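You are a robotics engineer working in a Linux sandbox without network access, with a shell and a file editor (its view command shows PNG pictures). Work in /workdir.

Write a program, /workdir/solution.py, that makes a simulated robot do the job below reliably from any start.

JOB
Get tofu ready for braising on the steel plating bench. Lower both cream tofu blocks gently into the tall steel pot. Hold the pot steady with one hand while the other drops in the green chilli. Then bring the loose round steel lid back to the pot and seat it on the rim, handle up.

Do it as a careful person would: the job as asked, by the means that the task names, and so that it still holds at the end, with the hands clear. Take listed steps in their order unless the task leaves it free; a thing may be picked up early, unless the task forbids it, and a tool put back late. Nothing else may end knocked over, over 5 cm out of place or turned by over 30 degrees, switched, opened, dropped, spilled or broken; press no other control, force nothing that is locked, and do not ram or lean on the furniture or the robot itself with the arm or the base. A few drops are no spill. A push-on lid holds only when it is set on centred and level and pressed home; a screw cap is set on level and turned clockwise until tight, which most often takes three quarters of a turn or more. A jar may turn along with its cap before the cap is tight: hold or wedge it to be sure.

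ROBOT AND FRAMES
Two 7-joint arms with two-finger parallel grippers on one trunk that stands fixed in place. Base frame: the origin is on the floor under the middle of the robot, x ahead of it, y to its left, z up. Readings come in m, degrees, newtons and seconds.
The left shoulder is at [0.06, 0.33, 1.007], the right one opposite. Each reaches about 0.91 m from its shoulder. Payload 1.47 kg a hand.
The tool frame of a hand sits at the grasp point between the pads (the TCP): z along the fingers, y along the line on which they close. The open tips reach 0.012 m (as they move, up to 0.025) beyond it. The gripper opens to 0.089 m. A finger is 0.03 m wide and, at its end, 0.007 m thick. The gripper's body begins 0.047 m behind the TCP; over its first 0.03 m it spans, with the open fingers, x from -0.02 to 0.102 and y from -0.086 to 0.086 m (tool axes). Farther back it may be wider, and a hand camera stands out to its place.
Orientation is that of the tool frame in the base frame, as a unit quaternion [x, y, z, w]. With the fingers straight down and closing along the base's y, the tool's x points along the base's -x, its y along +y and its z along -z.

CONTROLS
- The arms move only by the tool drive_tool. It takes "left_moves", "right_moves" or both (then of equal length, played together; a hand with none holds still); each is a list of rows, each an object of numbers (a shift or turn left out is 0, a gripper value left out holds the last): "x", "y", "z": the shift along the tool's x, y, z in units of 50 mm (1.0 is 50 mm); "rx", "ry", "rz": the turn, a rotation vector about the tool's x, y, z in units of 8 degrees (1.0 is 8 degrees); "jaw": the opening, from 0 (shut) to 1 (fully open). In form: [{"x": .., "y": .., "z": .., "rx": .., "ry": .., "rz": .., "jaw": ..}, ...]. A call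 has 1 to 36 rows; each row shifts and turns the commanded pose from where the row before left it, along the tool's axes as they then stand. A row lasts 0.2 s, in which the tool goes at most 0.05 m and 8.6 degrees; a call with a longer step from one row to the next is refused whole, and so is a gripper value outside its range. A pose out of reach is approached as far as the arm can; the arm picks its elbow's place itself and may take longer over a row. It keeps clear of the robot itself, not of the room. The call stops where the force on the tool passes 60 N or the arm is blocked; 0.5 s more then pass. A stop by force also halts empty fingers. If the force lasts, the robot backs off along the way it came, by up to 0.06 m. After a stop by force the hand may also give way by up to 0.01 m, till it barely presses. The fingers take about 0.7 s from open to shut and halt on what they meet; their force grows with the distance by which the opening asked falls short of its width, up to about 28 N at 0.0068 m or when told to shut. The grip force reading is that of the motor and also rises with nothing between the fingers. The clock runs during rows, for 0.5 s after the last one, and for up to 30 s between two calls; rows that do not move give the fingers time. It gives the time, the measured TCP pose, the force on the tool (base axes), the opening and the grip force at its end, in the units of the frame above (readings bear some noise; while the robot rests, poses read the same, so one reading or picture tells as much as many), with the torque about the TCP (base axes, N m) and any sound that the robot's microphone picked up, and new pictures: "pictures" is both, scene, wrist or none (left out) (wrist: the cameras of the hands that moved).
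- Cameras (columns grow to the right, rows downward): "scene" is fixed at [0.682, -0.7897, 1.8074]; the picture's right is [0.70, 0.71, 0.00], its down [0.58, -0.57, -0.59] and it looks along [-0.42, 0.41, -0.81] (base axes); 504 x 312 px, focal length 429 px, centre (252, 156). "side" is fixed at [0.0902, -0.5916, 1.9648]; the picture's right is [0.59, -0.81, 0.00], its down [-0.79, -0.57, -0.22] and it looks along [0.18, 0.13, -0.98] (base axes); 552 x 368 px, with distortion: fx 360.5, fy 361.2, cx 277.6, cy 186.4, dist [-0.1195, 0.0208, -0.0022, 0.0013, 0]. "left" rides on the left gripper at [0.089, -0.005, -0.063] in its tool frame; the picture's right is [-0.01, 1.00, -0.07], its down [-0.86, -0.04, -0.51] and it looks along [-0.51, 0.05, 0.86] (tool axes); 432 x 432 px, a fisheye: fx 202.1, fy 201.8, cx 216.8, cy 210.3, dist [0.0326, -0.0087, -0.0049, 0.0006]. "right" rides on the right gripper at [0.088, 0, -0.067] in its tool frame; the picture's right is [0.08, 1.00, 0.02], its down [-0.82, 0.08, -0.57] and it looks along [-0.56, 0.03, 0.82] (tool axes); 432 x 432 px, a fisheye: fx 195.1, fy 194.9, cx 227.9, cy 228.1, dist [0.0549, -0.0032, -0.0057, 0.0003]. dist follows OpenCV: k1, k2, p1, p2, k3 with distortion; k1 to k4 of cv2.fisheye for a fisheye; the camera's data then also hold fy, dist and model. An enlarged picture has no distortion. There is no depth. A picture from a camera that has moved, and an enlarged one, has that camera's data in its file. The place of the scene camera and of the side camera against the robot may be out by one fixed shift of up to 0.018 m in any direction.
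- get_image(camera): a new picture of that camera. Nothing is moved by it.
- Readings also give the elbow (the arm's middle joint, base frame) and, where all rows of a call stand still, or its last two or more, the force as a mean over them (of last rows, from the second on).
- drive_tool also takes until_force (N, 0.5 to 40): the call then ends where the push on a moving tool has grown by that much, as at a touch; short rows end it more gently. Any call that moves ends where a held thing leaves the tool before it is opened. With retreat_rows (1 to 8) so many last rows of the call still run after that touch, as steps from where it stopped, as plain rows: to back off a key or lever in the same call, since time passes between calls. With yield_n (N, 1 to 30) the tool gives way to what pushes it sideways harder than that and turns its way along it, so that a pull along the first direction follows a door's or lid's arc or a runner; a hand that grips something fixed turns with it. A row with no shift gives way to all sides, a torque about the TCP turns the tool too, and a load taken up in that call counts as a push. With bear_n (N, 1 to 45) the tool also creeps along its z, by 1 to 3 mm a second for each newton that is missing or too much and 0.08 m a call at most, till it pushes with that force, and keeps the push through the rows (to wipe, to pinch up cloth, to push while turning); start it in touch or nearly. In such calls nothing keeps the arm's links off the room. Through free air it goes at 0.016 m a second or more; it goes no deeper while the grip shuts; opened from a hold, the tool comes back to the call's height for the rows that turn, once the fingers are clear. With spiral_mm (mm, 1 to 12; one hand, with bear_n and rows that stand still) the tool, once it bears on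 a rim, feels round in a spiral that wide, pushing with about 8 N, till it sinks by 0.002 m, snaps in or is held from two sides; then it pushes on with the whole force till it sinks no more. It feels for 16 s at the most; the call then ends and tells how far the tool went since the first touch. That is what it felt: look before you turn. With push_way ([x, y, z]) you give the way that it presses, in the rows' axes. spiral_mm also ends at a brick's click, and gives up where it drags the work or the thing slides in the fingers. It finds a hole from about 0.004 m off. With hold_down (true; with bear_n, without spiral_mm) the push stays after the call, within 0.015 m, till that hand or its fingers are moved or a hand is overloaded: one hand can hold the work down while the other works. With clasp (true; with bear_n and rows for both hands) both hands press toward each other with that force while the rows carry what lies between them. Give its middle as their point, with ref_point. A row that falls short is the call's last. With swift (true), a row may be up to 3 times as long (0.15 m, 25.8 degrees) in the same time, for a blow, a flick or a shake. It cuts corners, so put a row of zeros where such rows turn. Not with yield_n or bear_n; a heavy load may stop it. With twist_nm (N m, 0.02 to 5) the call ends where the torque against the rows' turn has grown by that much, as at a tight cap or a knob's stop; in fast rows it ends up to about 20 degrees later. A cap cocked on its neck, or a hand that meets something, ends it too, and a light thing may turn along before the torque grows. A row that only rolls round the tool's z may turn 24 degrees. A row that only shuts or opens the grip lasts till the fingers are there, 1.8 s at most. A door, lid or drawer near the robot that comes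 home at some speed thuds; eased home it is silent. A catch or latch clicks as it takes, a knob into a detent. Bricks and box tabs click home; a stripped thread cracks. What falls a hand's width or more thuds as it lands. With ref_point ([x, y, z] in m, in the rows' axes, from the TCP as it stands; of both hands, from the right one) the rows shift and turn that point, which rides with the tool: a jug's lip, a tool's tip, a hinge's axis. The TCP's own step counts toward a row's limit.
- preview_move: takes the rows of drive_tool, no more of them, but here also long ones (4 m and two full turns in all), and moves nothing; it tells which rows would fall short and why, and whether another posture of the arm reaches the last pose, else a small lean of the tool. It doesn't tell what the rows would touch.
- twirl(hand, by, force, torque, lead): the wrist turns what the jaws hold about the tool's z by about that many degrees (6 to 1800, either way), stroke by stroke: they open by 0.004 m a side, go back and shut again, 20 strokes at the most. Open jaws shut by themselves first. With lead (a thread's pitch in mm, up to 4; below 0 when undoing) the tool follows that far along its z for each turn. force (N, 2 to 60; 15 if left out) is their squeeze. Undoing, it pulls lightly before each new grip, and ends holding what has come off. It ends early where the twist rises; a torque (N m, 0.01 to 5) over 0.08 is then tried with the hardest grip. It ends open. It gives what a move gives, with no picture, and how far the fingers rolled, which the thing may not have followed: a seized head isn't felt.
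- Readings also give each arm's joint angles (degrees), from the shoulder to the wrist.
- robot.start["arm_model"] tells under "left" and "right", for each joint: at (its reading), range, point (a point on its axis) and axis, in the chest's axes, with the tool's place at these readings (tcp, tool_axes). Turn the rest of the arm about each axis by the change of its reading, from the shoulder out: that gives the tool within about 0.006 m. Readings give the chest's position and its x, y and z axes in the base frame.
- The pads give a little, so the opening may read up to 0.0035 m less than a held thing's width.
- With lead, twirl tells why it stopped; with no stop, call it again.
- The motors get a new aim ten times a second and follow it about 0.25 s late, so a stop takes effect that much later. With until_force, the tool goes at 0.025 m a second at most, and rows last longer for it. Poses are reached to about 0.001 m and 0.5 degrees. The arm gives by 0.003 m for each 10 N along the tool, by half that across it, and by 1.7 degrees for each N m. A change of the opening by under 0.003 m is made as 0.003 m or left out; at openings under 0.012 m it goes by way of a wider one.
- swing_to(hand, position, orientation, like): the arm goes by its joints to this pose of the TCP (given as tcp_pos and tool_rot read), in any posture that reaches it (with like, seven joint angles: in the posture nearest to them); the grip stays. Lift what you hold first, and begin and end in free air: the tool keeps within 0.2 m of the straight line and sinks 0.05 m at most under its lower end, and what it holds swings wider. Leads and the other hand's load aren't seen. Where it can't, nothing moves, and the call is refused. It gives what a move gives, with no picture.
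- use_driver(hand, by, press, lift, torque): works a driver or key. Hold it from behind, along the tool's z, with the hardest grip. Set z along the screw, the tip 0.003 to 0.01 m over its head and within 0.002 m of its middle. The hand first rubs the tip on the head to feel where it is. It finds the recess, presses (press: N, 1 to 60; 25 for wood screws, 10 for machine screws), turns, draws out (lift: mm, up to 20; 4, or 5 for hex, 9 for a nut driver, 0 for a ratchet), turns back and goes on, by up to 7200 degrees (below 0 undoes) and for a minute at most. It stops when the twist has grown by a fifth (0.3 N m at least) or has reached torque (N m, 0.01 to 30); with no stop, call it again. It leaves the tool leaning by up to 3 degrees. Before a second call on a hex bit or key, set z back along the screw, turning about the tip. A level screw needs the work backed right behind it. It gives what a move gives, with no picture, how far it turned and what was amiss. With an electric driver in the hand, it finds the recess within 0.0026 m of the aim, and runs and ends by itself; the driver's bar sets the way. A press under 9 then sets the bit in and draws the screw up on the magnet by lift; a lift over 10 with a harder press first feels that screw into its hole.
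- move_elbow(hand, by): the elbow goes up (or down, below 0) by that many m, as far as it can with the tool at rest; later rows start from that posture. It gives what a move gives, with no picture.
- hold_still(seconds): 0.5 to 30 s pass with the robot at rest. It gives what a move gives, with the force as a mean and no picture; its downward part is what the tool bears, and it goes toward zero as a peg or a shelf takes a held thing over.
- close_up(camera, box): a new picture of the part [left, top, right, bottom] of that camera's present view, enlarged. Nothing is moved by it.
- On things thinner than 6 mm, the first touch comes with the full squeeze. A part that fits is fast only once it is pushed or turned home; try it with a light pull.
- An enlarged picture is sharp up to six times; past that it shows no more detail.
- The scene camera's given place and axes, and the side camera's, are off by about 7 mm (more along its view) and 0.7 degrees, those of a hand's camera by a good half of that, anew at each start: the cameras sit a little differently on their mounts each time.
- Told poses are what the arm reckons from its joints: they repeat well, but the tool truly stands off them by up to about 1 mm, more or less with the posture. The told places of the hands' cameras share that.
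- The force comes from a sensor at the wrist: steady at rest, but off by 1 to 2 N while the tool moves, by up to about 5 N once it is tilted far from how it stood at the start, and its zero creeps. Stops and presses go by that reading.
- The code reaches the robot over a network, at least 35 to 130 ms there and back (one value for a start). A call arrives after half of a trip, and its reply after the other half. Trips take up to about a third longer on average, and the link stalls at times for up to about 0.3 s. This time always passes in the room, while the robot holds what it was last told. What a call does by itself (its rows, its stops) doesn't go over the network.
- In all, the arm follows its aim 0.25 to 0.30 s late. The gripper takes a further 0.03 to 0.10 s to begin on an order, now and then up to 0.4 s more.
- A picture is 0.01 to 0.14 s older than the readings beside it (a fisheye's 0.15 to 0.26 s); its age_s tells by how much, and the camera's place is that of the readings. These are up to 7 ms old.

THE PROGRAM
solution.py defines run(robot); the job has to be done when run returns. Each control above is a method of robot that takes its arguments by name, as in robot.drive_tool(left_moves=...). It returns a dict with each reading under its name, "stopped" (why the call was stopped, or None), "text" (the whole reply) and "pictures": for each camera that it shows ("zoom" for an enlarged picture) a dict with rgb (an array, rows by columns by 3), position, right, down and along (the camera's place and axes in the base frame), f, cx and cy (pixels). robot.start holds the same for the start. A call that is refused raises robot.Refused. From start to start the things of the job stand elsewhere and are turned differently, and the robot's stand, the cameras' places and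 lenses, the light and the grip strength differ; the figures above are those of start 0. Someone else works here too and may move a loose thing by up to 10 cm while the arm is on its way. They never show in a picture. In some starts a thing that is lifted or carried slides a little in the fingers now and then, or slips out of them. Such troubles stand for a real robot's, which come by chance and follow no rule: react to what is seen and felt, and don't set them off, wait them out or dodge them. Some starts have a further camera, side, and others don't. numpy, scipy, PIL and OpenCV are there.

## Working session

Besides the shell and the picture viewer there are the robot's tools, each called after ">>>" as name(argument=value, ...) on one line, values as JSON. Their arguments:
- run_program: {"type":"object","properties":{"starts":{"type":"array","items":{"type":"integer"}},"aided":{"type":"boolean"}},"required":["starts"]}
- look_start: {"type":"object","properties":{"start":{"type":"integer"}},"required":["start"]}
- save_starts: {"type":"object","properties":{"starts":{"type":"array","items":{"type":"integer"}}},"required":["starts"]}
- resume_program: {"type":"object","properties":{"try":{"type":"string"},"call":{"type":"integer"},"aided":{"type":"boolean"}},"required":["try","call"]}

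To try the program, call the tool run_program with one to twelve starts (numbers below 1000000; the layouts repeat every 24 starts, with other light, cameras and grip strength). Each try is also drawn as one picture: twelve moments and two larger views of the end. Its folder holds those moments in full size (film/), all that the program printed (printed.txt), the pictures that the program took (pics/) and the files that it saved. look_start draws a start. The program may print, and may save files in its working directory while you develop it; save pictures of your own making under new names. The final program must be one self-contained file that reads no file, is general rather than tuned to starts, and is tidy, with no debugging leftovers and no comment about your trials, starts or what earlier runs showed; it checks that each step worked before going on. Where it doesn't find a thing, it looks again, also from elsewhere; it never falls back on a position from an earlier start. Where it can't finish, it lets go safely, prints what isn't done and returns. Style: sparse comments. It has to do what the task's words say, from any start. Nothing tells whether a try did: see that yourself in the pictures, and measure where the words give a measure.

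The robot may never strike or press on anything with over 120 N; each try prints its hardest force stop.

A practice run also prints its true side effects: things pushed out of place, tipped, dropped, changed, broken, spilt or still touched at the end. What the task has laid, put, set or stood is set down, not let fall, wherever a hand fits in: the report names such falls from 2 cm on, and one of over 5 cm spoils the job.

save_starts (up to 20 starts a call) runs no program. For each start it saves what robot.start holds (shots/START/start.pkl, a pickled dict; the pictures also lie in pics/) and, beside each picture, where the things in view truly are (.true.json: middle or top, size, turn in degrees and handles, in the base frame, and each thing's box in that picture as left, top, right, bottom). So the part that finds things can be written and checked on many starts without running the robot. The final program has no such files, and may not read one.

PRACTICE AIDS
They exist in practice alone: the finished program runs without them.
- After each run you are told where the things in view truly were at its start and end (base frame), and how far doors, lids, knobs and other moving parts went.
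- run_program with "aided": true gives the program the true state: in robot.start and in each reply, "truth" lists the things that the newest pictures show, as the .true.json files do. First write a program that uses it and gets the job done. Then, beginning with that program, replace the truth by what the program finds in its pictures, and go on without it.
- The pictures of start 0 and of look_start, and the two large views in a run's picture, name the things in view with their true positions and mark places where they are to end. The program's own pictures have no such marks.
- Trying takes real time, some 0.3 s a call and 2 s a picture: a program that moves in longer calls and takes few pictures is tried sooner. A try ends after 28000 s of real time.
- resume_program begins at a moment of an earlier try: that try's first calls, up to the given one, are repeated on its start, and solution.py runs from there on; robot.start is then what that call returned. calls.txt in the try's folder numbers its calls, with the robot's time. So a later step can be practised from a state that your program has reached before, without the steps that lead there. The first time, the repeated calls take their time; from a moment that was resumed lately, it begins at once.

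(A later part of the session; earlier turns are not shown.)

```bash
cd /workdir && ls src dev && wc -l src/*.py
```

```text
dev:
build.sh
common.py
e1.py
e10.py
e11.py
e12.py
e2.py
e3.py
e4.py
e5.py
e6.py
e7.py
e8.py
e9.py
ed.py
hooks.py
kin0.py
lib0.py
m.sh
mock.py
mont.py
outline.py
show.py
showd.py
strip.sh
strips.py
summ.py
t_b.py
t_b2.py
t_cal.py
t_close.py
t_col.py
t_find.py
t_free.py
t_guess.py
t_kin.py
t_ortho.py
t_sizes.py
t_tongs.py
t_tongs2.py
t_tongs3.py
t_track.py
world.py
x_strip.py
xa.py
xb.py
xc.py
xlib.py

src:
10_base.py
15_hand.py
20_view.py
30_things.py
40_find.py
50_arm.py
60_room.py
70_grips.py
72_tongs.py
74_tofu.py
76_chilli.py
78_lid.py
90_run.py
  120 src/10_base.py
  136 src/15_hand.py
  166 src/20_view.py
  204 src/30_things.py
  160 src/40_find.py
  212 src/50_arm.py
  207 src/60_room.py
  122 src/70_grips.py
  150 src/72_tongs.py
  139 src/74_tofu.py
   92 src/76_chilli.py
   42 src/78_lid.py
   16 src/90_run.py
 1766 total
```

```bash
cd /workdir && cat src/10_base.py src/15_hand.py src/20_view.py
```

```text
"""Tofu into the pot, the chilli in while the pot is held, the lid on top.

The hand is too wide to reach the pot's floor with a block that lies flat, so each
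block is first stood on its end and then taken by its thin sides.
"""
import collections
import contextlib
import functools
import heapq
import itertools
from dataclasses import dataclass, replace

import cv2
import numpy as np
from numpy.linalg import inv
from scipy import ndimage, optimize
from scipy.spatial.transform import Rotation

UP = np.array([0.0, 0.0, 1.0])


class Trouble(Exception):
    """A step went wrong in a way that a fresh look and another try may mend."""


class Dropped(Trouble):
    """What a hand held has left it."""


class Lost(Trouble):
    """A thing can't be seen anywhere near its last place."""


def norm(v):
    return np.sqrt(np.einsum("...i,...i", v, v))


def unit(v):
    return v / np.maximum(norm(v)[..., None], 1e-12)


def heading(yaw):
    a = np.radians(yaw)
    return np.stack([np.cos(a), np.sin(a), np.zeros_like(a)], axis=-1)


def azimuth(v):
    return np.degrees(np.arctan2(v[..., 1], v[..., 0]))


def wrap(angle, period=360):
    return (angle + period / 2) % period - period / 2


def at_height(p, z):
    return np.array([p[0], p[1], z])


def turn(rotvec):
    return Rotation.from_rotvec(rotvec).as_matrix()


def rotvec(R):
    return Rotation.from_matrix(R).as_rotvec()


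def pointing_down(yaw, tilt=0.0, roll=0.0):
    """Tool axes with the camera's side toward yaw; a positive tilt lifts that side."""
    angles = np.stack(np.broadcast_arrays(yaw, np.negative(tilt), np.add(roll, 180)), -1)
    return Rotation.from_euler("ZYX", angles, degrees=True).as_matrix()


def frame(p=(0, 0, 0), R=np.eye(3)):
    p = np.asarray(p, float)
    T = np.zeros(np.broadcast_shapes(p.shape[:-1], R.shape[:-2]) + (4, 4))
    T[..., :3, :3], T[..., :3, 3], T[..., 3, 3] = R, p, 1
    return T


def raised(T, by):
    return frame(by * UP) @ T


def carried(T, points):
    return points @ T[..., :3, :3].swapaxes(-1, -2) + T[..., None, :3, 3]


def xyz(x, y, z):
    return np.stack(np.broadcast_arrays(x, y, z), -1).astype(float)


def choices(*values):
    """Every combination, as one array for each list of values."""
    return [a.ravel() for a in np.meshgrid(*values, indexing="ij")]


def ranked(cost, penalty, batch=120):
    """(total, index) by rising cost plus penalty; penalties are worked out only as far as needed."""
    order, ready = [k for k in np.argsort(cost) if np.isfinite(cost[k])], []
    for start in range(0, len(order), batch):
        some = np.array(order[start:start + batch])
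        while ready and ready[0][0] <= cost[some[0]] + 0.05:
            yield heapq.heappop(ready)
        for total, k in zip(cost[some] + penalty(some), some):
            if np.isfinite(total):
                heapq.heappush(ready, (total, k))
    yield from sorted(ready)


def in_turn(*penalties):
    """The sum of penalties, each asked only about what the earlier ones let pass."""
    def total(some):
        sums = np.zeros(len(some))
        for penalty in penalties:
            open_ = np.isfinite(sums)
            if open_.any():
                sums[open_] += penalty(some[open_])
        return sums
    return total


# ---------------------------------------------------------------- the robot's shape

def tip_reach(gap):
    """How far the fingertips stand beyond the TCP at this opening."""
    return np.sqrt(0.055**2 - (gap / 2 - 0.009)**2) - 0.030


def hand_boxes(gap):
    """The hand as boxes in tool axes: pads, fingers, knuckles, body, then camera and fittings."""
    g, tip = gap / 2, tip_reach(gap)
    knuckle = 0.057 + 0.35 * gap
    boxes = []
    for side in (1, -1):
        for x, y, z in [(0.016, (g, g + 0.007), (tip - 0.042, tip)),
                        (0.010, (g, g + 0.015), (tip - 0.056, tip - 0.008)),
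                        (0.014, (g, knuckle), (-0.090, tip - 0.050))]:
            y = sorted(side * np.array(y))
            boxes.append(([-x, y[0], z[0]], [x, y[1], z[1]]))
    boxes += [([-0.034, -0.054, -0.160], [0.034, 0.054, -0.048]),
              ([0.072, -0.021, -0.108], [0.113, 0.021, -0.062]),
              ([0.034, -0.008, -0.142], [0.098, 0.008, -0.100]),
              ([-0.059, -0.022, -0.127], [-0.034, 0.022, -0.084]),
              ([-0.042, -0.057, -0.185], [0.042, 0.042, -0.160])]
    return np.array(boxes)


@functools.lru_cache(maxsize=None)
def hand_points(gap):
    points = []
    for low, high in hand_boxes(gap):
        counts = np.maximum(np.round((high - low) / (0.009 if high[2] > 0 else 0.022)).astype(int) + 1, 2)
        grid = np.stack(choices(*map(np.linspace, low, high, counts)), -1)
        points.append(grid[box_distance(grid, low, high) > -1e-6])
    return np.vstack(points)


def box_distance(points, low, high):
    d = np.maximum(low - points, points - high)
    return norm(np.maximum(d, 0)) + np.minimum(d.max(-1), 0)


class Chain:
    """An arm's joints, for many postures at once."""
    STRETCH = 0.649
    BALLS = np.array([0.045] * 3 + [0.05] * 2 + [0.055] * 6 + [0.07] * 7)

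    def __init__(self, start, hand):
        model = start["arm_model"][hand]
        chest, axes = np.array(start["chest position"]), np.array(start["chest axes"])
        self.at, (self.low, self.high) = np.radians(model["at"]), np.radians(model["range"]).T
        self.points, self.axes = chest + np.array(model["point"]) @ axes, unit(np.array(model["axis"]) @ axes)
        self.tool = frame(chest + np.array(model["tcp"]) @ axes, turn(rotvec((np.array(model["tool_axes"]) @ axes).T)))
        self.shoulder = self.points[0]
        self.outward = np.sign(self.shoulder[1])

    def forward(self, q):
        T, points, axes = np.tile(np.eye(4), (len(q), 1, 1)), [], []
        for point, axis, angle in zip(self.points, self.axes, (q - self.at).T):
            points.append(T[:, :3, :3] @ point + T[:, :3, 3])
            axes.append(T[:, :3, :3] @ axis)
            R = turn(np.outer(angle, axis))
            T = T @ frame(point - R @ point, R)
        return T @ self.tool, np.stack(points, 1), np.stack(axes, 1)

    def improve(self, q, poses, pull=0.0):
        """One step toward the poses; pull draws the elbow up. Also gives the miss before the step."""
        T, points, axes = self.forward(q)
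        miss = np.c_[poses[:, :3, 3] - T[:, :3, 3], 0.25 * rotvec(poses[:, :3, :3] @ T[:, :3, :3].swapaxes(1, 2))]
        Jt = np.concatenate([np.cross(axes, T[:, None, :3, 3] - points), 0.25 * axes], axis=2)
        J, drift = Jt.swapaxes(1, 2), (-pull * q * [0, 0, 0.6, 0, 0.1, 0, 0])[..., None]
        step = (drift + Jt @ np.linalg.solve(J @ Jt + 1e-4 * np.eye(6), miss[..., None] - J @ drift))[..., 0]
        return q + step * np.minimum(1, 0.4 / (np.abs(step).max(1, keepdims=True) + 1e-9)), norm(miss)

    def solve(self, poses):
        """Postures with the elbow up for these poses, and by how much each misses."""
        q = np.tile([0, 0.1, 0, 1.4, 0, 1.3, 0], (len(poses), 1))
        q[:, 0] = np.radians(azimuth(poses[:, :3, 3] - 0.25 * poses[:, :3, 2] - self.shoulder)) * self.axes[0, 2]
        T, _, axes = self.forward(q)
        q[:, 6] = (rotvec(poses[:, :3, :3] @ T[:, :3, :3].swapaxes(1, 2)) * axes[:, 6]).sum(1)
        for i in range(23):
            q, miss = self.improve(q, poses, i < 16)
            q[:, 6] = wrap(q[:, 6], 2 * np.pi)
        return q, miss

    def track(self, q, path):
        """The postures along a path that begins at q, or None if the arm can't follow it."""
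        postures = [q[None]]
        for pose in path[:, None]:
            q = postures[-1]
            for _ in range(6):
                q, miss = self.improve(q, pose)
                if miss < 0.001:
                    break
            if miss > 0.001 or (q < self.low + 0.03).any() or (q > self.high - 0.03).any():
                return None
            postures.append(q)
        return np.vstack(postures[1:])

    def strain(self, q, miss):
        """0 for an easy posture, more near a limit, infinite where the arm can't."""
        slack = np.degrees(np.minimum(q - self.low, self.high - q).min(1))
        spare = self.STRETCH - norm(self.forward(q)[1][:, 5] - self.shoulder)
        cramp = np.clip(np.abs(q[:, 4]) - 1.0, 0, None)
        return np.where(miss < 0.001, tight(slack, 4, 35) / 2 + tight(spare, 0.004, 0.04) / 2 + cramp, np.inf)

    def balls(self, q):
        """Centres of the balls that cover wrist, forearm, upper arm and column."""
        T, points, axes = self.forward(q)
        shoulder, elbow, wrist = points[:, 0], points[:, 3], points[:, 5]
        out = 0.04 * self.outward * axes[:, 5]
        centres = [T[:, :3, 3] - d * T[:, :3, 2] for d in (0.19, 0.23, 0.27)] + [wrist, wrist + out]
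        centres += [elbow + t * (wrist - elbow) + side for t in (0.25, 0.5, 0.75) for side in (0, out)]
        centres += [shoulder + t * (elbow - shoulder) for t in (0.33, 0.66, 1)]
        centres += [shoulder + s * 0.03 * axes[:, 1] for s in (1, -1)] + [shoulder - d * UP for d in (0.08, 0.16)]
        return np.stack(centres, 1)


def tight(room, least, ample):
    """A penalty that is 0 with ample room, 2 with the least that will do, and infinite below that."""
    return np.where(room >= least, 2 * np.clip((ample - room) / (ample - least), 0, 1)**2, np.inf)


@dataclass
class ArmShape:
    """An arm as an obstacle for the other one, with the margin that the robot keeps."""
    pose: np.ndarray
    gap: float
    centres: np.ndarray

    def distance(self, points):
        local = carried(inv(self.pose), points)
        parts = [box_distance(local, low, high) for low, high in hand_boxes(self.gap)]
        parts += [norm(points - centre) - radius for centre, radius in zip(self.centres, Chain.BALLS)]
        return np.min(parts, axis=0) - 0.015


# ---------------------------------------------------------------- pictures

def structure(image, blur):
    gx = cv2.Sobel(image, cv2.CV_32F, 1, 0, scale=1 / 8)
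    gy = cv2.Sobel(image, cv2.CV_32F, 0, 1, scale=1 / 8)
    return cv2.GaussianBlur(np.dstack([(gx * gx).mean(2), (gx * gy).mean(2), (gy * gy).mean(2)]), (0, 0), blur)


class View:
    """One picture with its camera. For a hand camera, tool is the TCP's pose."""

    def __init__(self, picture, tool=None, gap=0.089, load=None):
        self.rgb = np.ascontiguousarray(picture["rgb"])
        self.model = picture.get("model", "pinhole")
        self.dist = np.array(picture.get("dist", np.zeros(5)), float)
        self.f = np.array([picture["f"], picture.get("fy", picture["f"])], float)
        self.c = np.array([picture["cx"], picture["cy"]], float) - 0.5
        axes = np.column_stack([picture[k] for k in ("right", "down", "along")])
        self.told = np.array(picture["position"], float), turn(rotvec(axes))
        self.position, self.axes = self.told
        self.tool = tool
        self.clear = self._clear_part(gap, load)
        self.tone = np.sqrt(cv2.GaussianBlur(self.rgb.astype(np.float32), (0, 0), 0.6) / 255 + 0.01)
        self.tensor = structure(self.tone, 0.7)
        self.grain = 2 * np.percentile((self.tensor[..., 0] + self.tensor[..., 2])[self.clear > 0], 35) + 1e-5
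        self.tints = self._tints()

    def _tints(self):
        """How cream, green, red and light each pixel is, with the camera's colour cast taken out."""
        grey = self.tone.mean(2)
        neutral = (self.clear > 0) & (grey >= np.median(grey[self.clear > 0]))
        white = np.median(self.tone[neutral] / grey[neutral, None], axis=0)
        r, g, b = np.moveaxis(np.log((self.tone / white)**2 + 0.06), 2, 0)
        cream = np.interp((r + g) / 2 - b, [-0.05, 0.13, 0.22, 0.32], [-0.6, 1.6, 1.6, 0])
        cream *= np.clip((grey - 0.6) / 0.12, 0, 1) * (np.abs(r - g) < 0.15)
        green = np.clip((g - np.maximum(r, b) - 0.06) / 0.2, 0, 1)
        red = np.clip((r - np.maximum(g, b) - 0.12 - np.abs(g - b)) / 0.35, 0, 1)
        return np.dstack([cream, green, red, grey / np.median(grey[neutral])]).astype(np.float32)

    def correct(self, mount):
        """Applies the error of the camera's mount: a shift and a turn in tool axes."""
        if self.tool is not None:
            R = self.tool[:3, :3]
            self.position = self.told[0] + R @ mount[:3]
            self.axes = turn(R @ mount[3:]) @ self.told[1]
        return self

    def project(self, points):
        q = (points - self.position) @ self.axes
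        r = np.maximum(np.hypot(q[..., 0], q[..., 1]), 1e-9)
        angle = np.arctan2(r, q[..., 2])
        if self.model == "fisheye":
            t = np.minimum(angle, 1.45)
            k = self.dist
            xy = q[..., :2] * (t * (1 + t**2 * (k[0] + t**2 * (k[1] + t**2 * (k[2] + t**2 * k[3])))) / r)[..., None]
        else:
            xy = q[..., :2] * (np.tan(np.minimum(angle, 1.2)) / r)[..., None]
            k1, k2, p1, p2 = self.dist[:4]
            x, y = xy[..., 0], xy[..., 1]
            rr = x * x + y * y
            k = 1 + rr * (k1 + rr * k2)
            xy = np.stack([x * k + 2 * p1 * x * y + p2 * (rr + 2 * x * x),
                           y * k + 2 * p2 * x * y + p1 * (rr + 2 * y * y)], axis=-1)
        return xy * self.f + self.c

    def bearings(self, pixels):
        """Unit rays through pixels, in the camera's axes."""
        xy = ((np.asarray(pixels, float) - self.c) / self.f).reshape(-1, 1, 2)
        if self.model == "fisheye":
            xy = cv2.fisheye.undistortPoints(xy, np.eye(3), self.dist[:4])
        else:
            xy = cv2.undistortPoints(xy, np.eye(3), self.dist)
        return unit(np.c_[xy[:, 0], np.ones(len(xy))])

    @staticmethod
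    def sample(image, pixels):
        grid = pixels.reshape(-1, *pixels.shape[-2:]).astype(np.float32)
        return cv2.remap(image, grid, None, cv2.INTER_LINEAR).reshape(pixels.shape[:-1] + image.shape[2:])

    def sees(self, points, pot=None, pixels=None):
        seen = self.sample(self.clear, self.project(points) if pixels is None else pixels) > 0.99
        return seen if pot is None else seen & ~pot.hides(self.position, points)

    def edges(self, points, tangents, power=1.0, pot=None):
        """How well an edge in the picture runs along each tangent, and whether it is in view."""
        pixels = self.project(points)
        t = unit(self.project(points + 0.001 * tangents) - pixels)
        J = self.sample(self.tensor, pixels) / self.grain
        total = J[..., 0] + J[..., 2]
        along = J[..., 0] * t[..., 0]**2 + 2 * J[..., 1] * t[..., 0] * t[..., 1] + J[..., 2] * t[..., 1]**2
        seen = self.sees(points, pot, pixels)
        return seen * (total - 2 * along) / (total + 2)**power, seen

    def from_above(self, grid, pot=None):
        """For a level grid of points: the edges' way (two layers), their strength, the tints, and what is seen."""
        pixels = self.project(grid).astype(np.float32)
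        J = self.sample(self.tensor, pixels) / np.float32(self.grain)
        a, b = np.gradient(pixels, axis=(0, 1))

        def form(u, v):
            return (J[..., 0] * u[..., 0] * v[..., 0] + J[..., 2] * u[..., 1] * v[..., 1]
                    + J[..., 1] * (u[..., 0] * v[..., 1] + u[..., 1] * v[..., 0]))

        xx, xy, yy = form(a, a), form(a, b), form(b, b)
        total = J[..., 0] + J[..., 2]
        strength = total / (total + 2)
        k = strength / (xx + yy + 1e-9)
        sharp = np.minimum(np.sqrt(np.abs(a[..., 0] * b[..., 1] - a[..., 1] * b[..., 0])), 1.2)
        layers = np.dstack([k * (yy - xx), -2 * k * xy, total / (total + 8), self.sample(self.tints, pixels)])
        return layers, self.sees(grid, pot, pixels) * sharp**2

    def _clear_part(self, gap, load):
        """1 where the picture shows the room rather than the hand, its load or the lens's border."""
        h, w = self.rgb.shape[:2]
        clear = np.zeros((h, w), np.float32)
        clear[2:-2, 2:-2] = 1
        if self.model == "fisheye":
            v, u = np.mgrid[:h, :w]
            clear[np.hypot(u - self.c[0], v - self.c[1]) > 0.46 * w] = 0
        if self.tool is not None:
            parts = [np.stack(choices(*np.linspace(low - 0.005, high + 0.005, 5).T), -1) for low, high in hand_boxes(gap)[:7]]
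            for part in parts + ([] if load is None else [load]):
                cv2.fillConvexPoly(clear, cv2.convexHull(self.project(carried(self.tool, part)).astype(np.int32)), 0)
        return clear


def calibrate(views):
    """The error of a hand camera's mount, from features that several views share."""
    sift = cv2.SIFT_create(contrastThreshold=0.012)
    found = []
    for view in views:
        grey = cv2.cvtColor(view.rgb, cv2.COLOR_RGB2GRAY)
        keys, marks = sift.detectAndCompute(grey, (view.clear * 255).astype(np.uint8))
        if len(keys) > 10:
            pixels = np.array([k.pt for k in keys]) - 0.25
            found.append((view, view.bearings(pixels) @ view.told[1].T @ view.tool[:3, :3], marks))
    pairs = []
    for (a, rays_a, marks_a), (b, rays_b, marks_b) in itertools.combinations(found, 2):
        matches = cv2.BFMatcher().knnMatch(marks_a, marks_b, k=2)
        good = [(m.queryIdx, m.trainIdx) for m, n in matches if m.distance < 0.78 * n.distance]
        if good and norm(a.told[0] - b.told[0]) > 0.05:
            i, j = np.array(good).T
            pairs.append((a, b, rays_a[i], rays_b[j]))

    def misses(mount):
        Q = turn(mount[3:])
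        out = []
        for a, b, rays_a, rays_b in pairs:
            A, B = a.tool[:3, :3], b.tool[:3, :3]
            u, v = rays_a @ (A @ Q).T, rays_b @ (B @ Q).T
            base = unit(b.told[0] - a.told[0] + (B - A) @ mount[:3])
            across = np.cross(u, base)
            out.append((across * v).sum(1) / np.hypot(norm(across), norm(np.cross(v, base))))
        return np.concatenate(out)

    mount = np.zeros(6)
    if not pairs:
        return mount
    prior = np.array([0.004] * 3 + [0.008] * 3)
    for scale in (0.012, 0.005, 0.002):
        keep = np.abs(misses(mount)) < 4 * scale
        mount = optimize.least_squares(lambda m: np.r_[misses(m)[keep] / scale, m / prior], mount,
                                       loss="cauchy", x_scale=prior).x
    return mount
```

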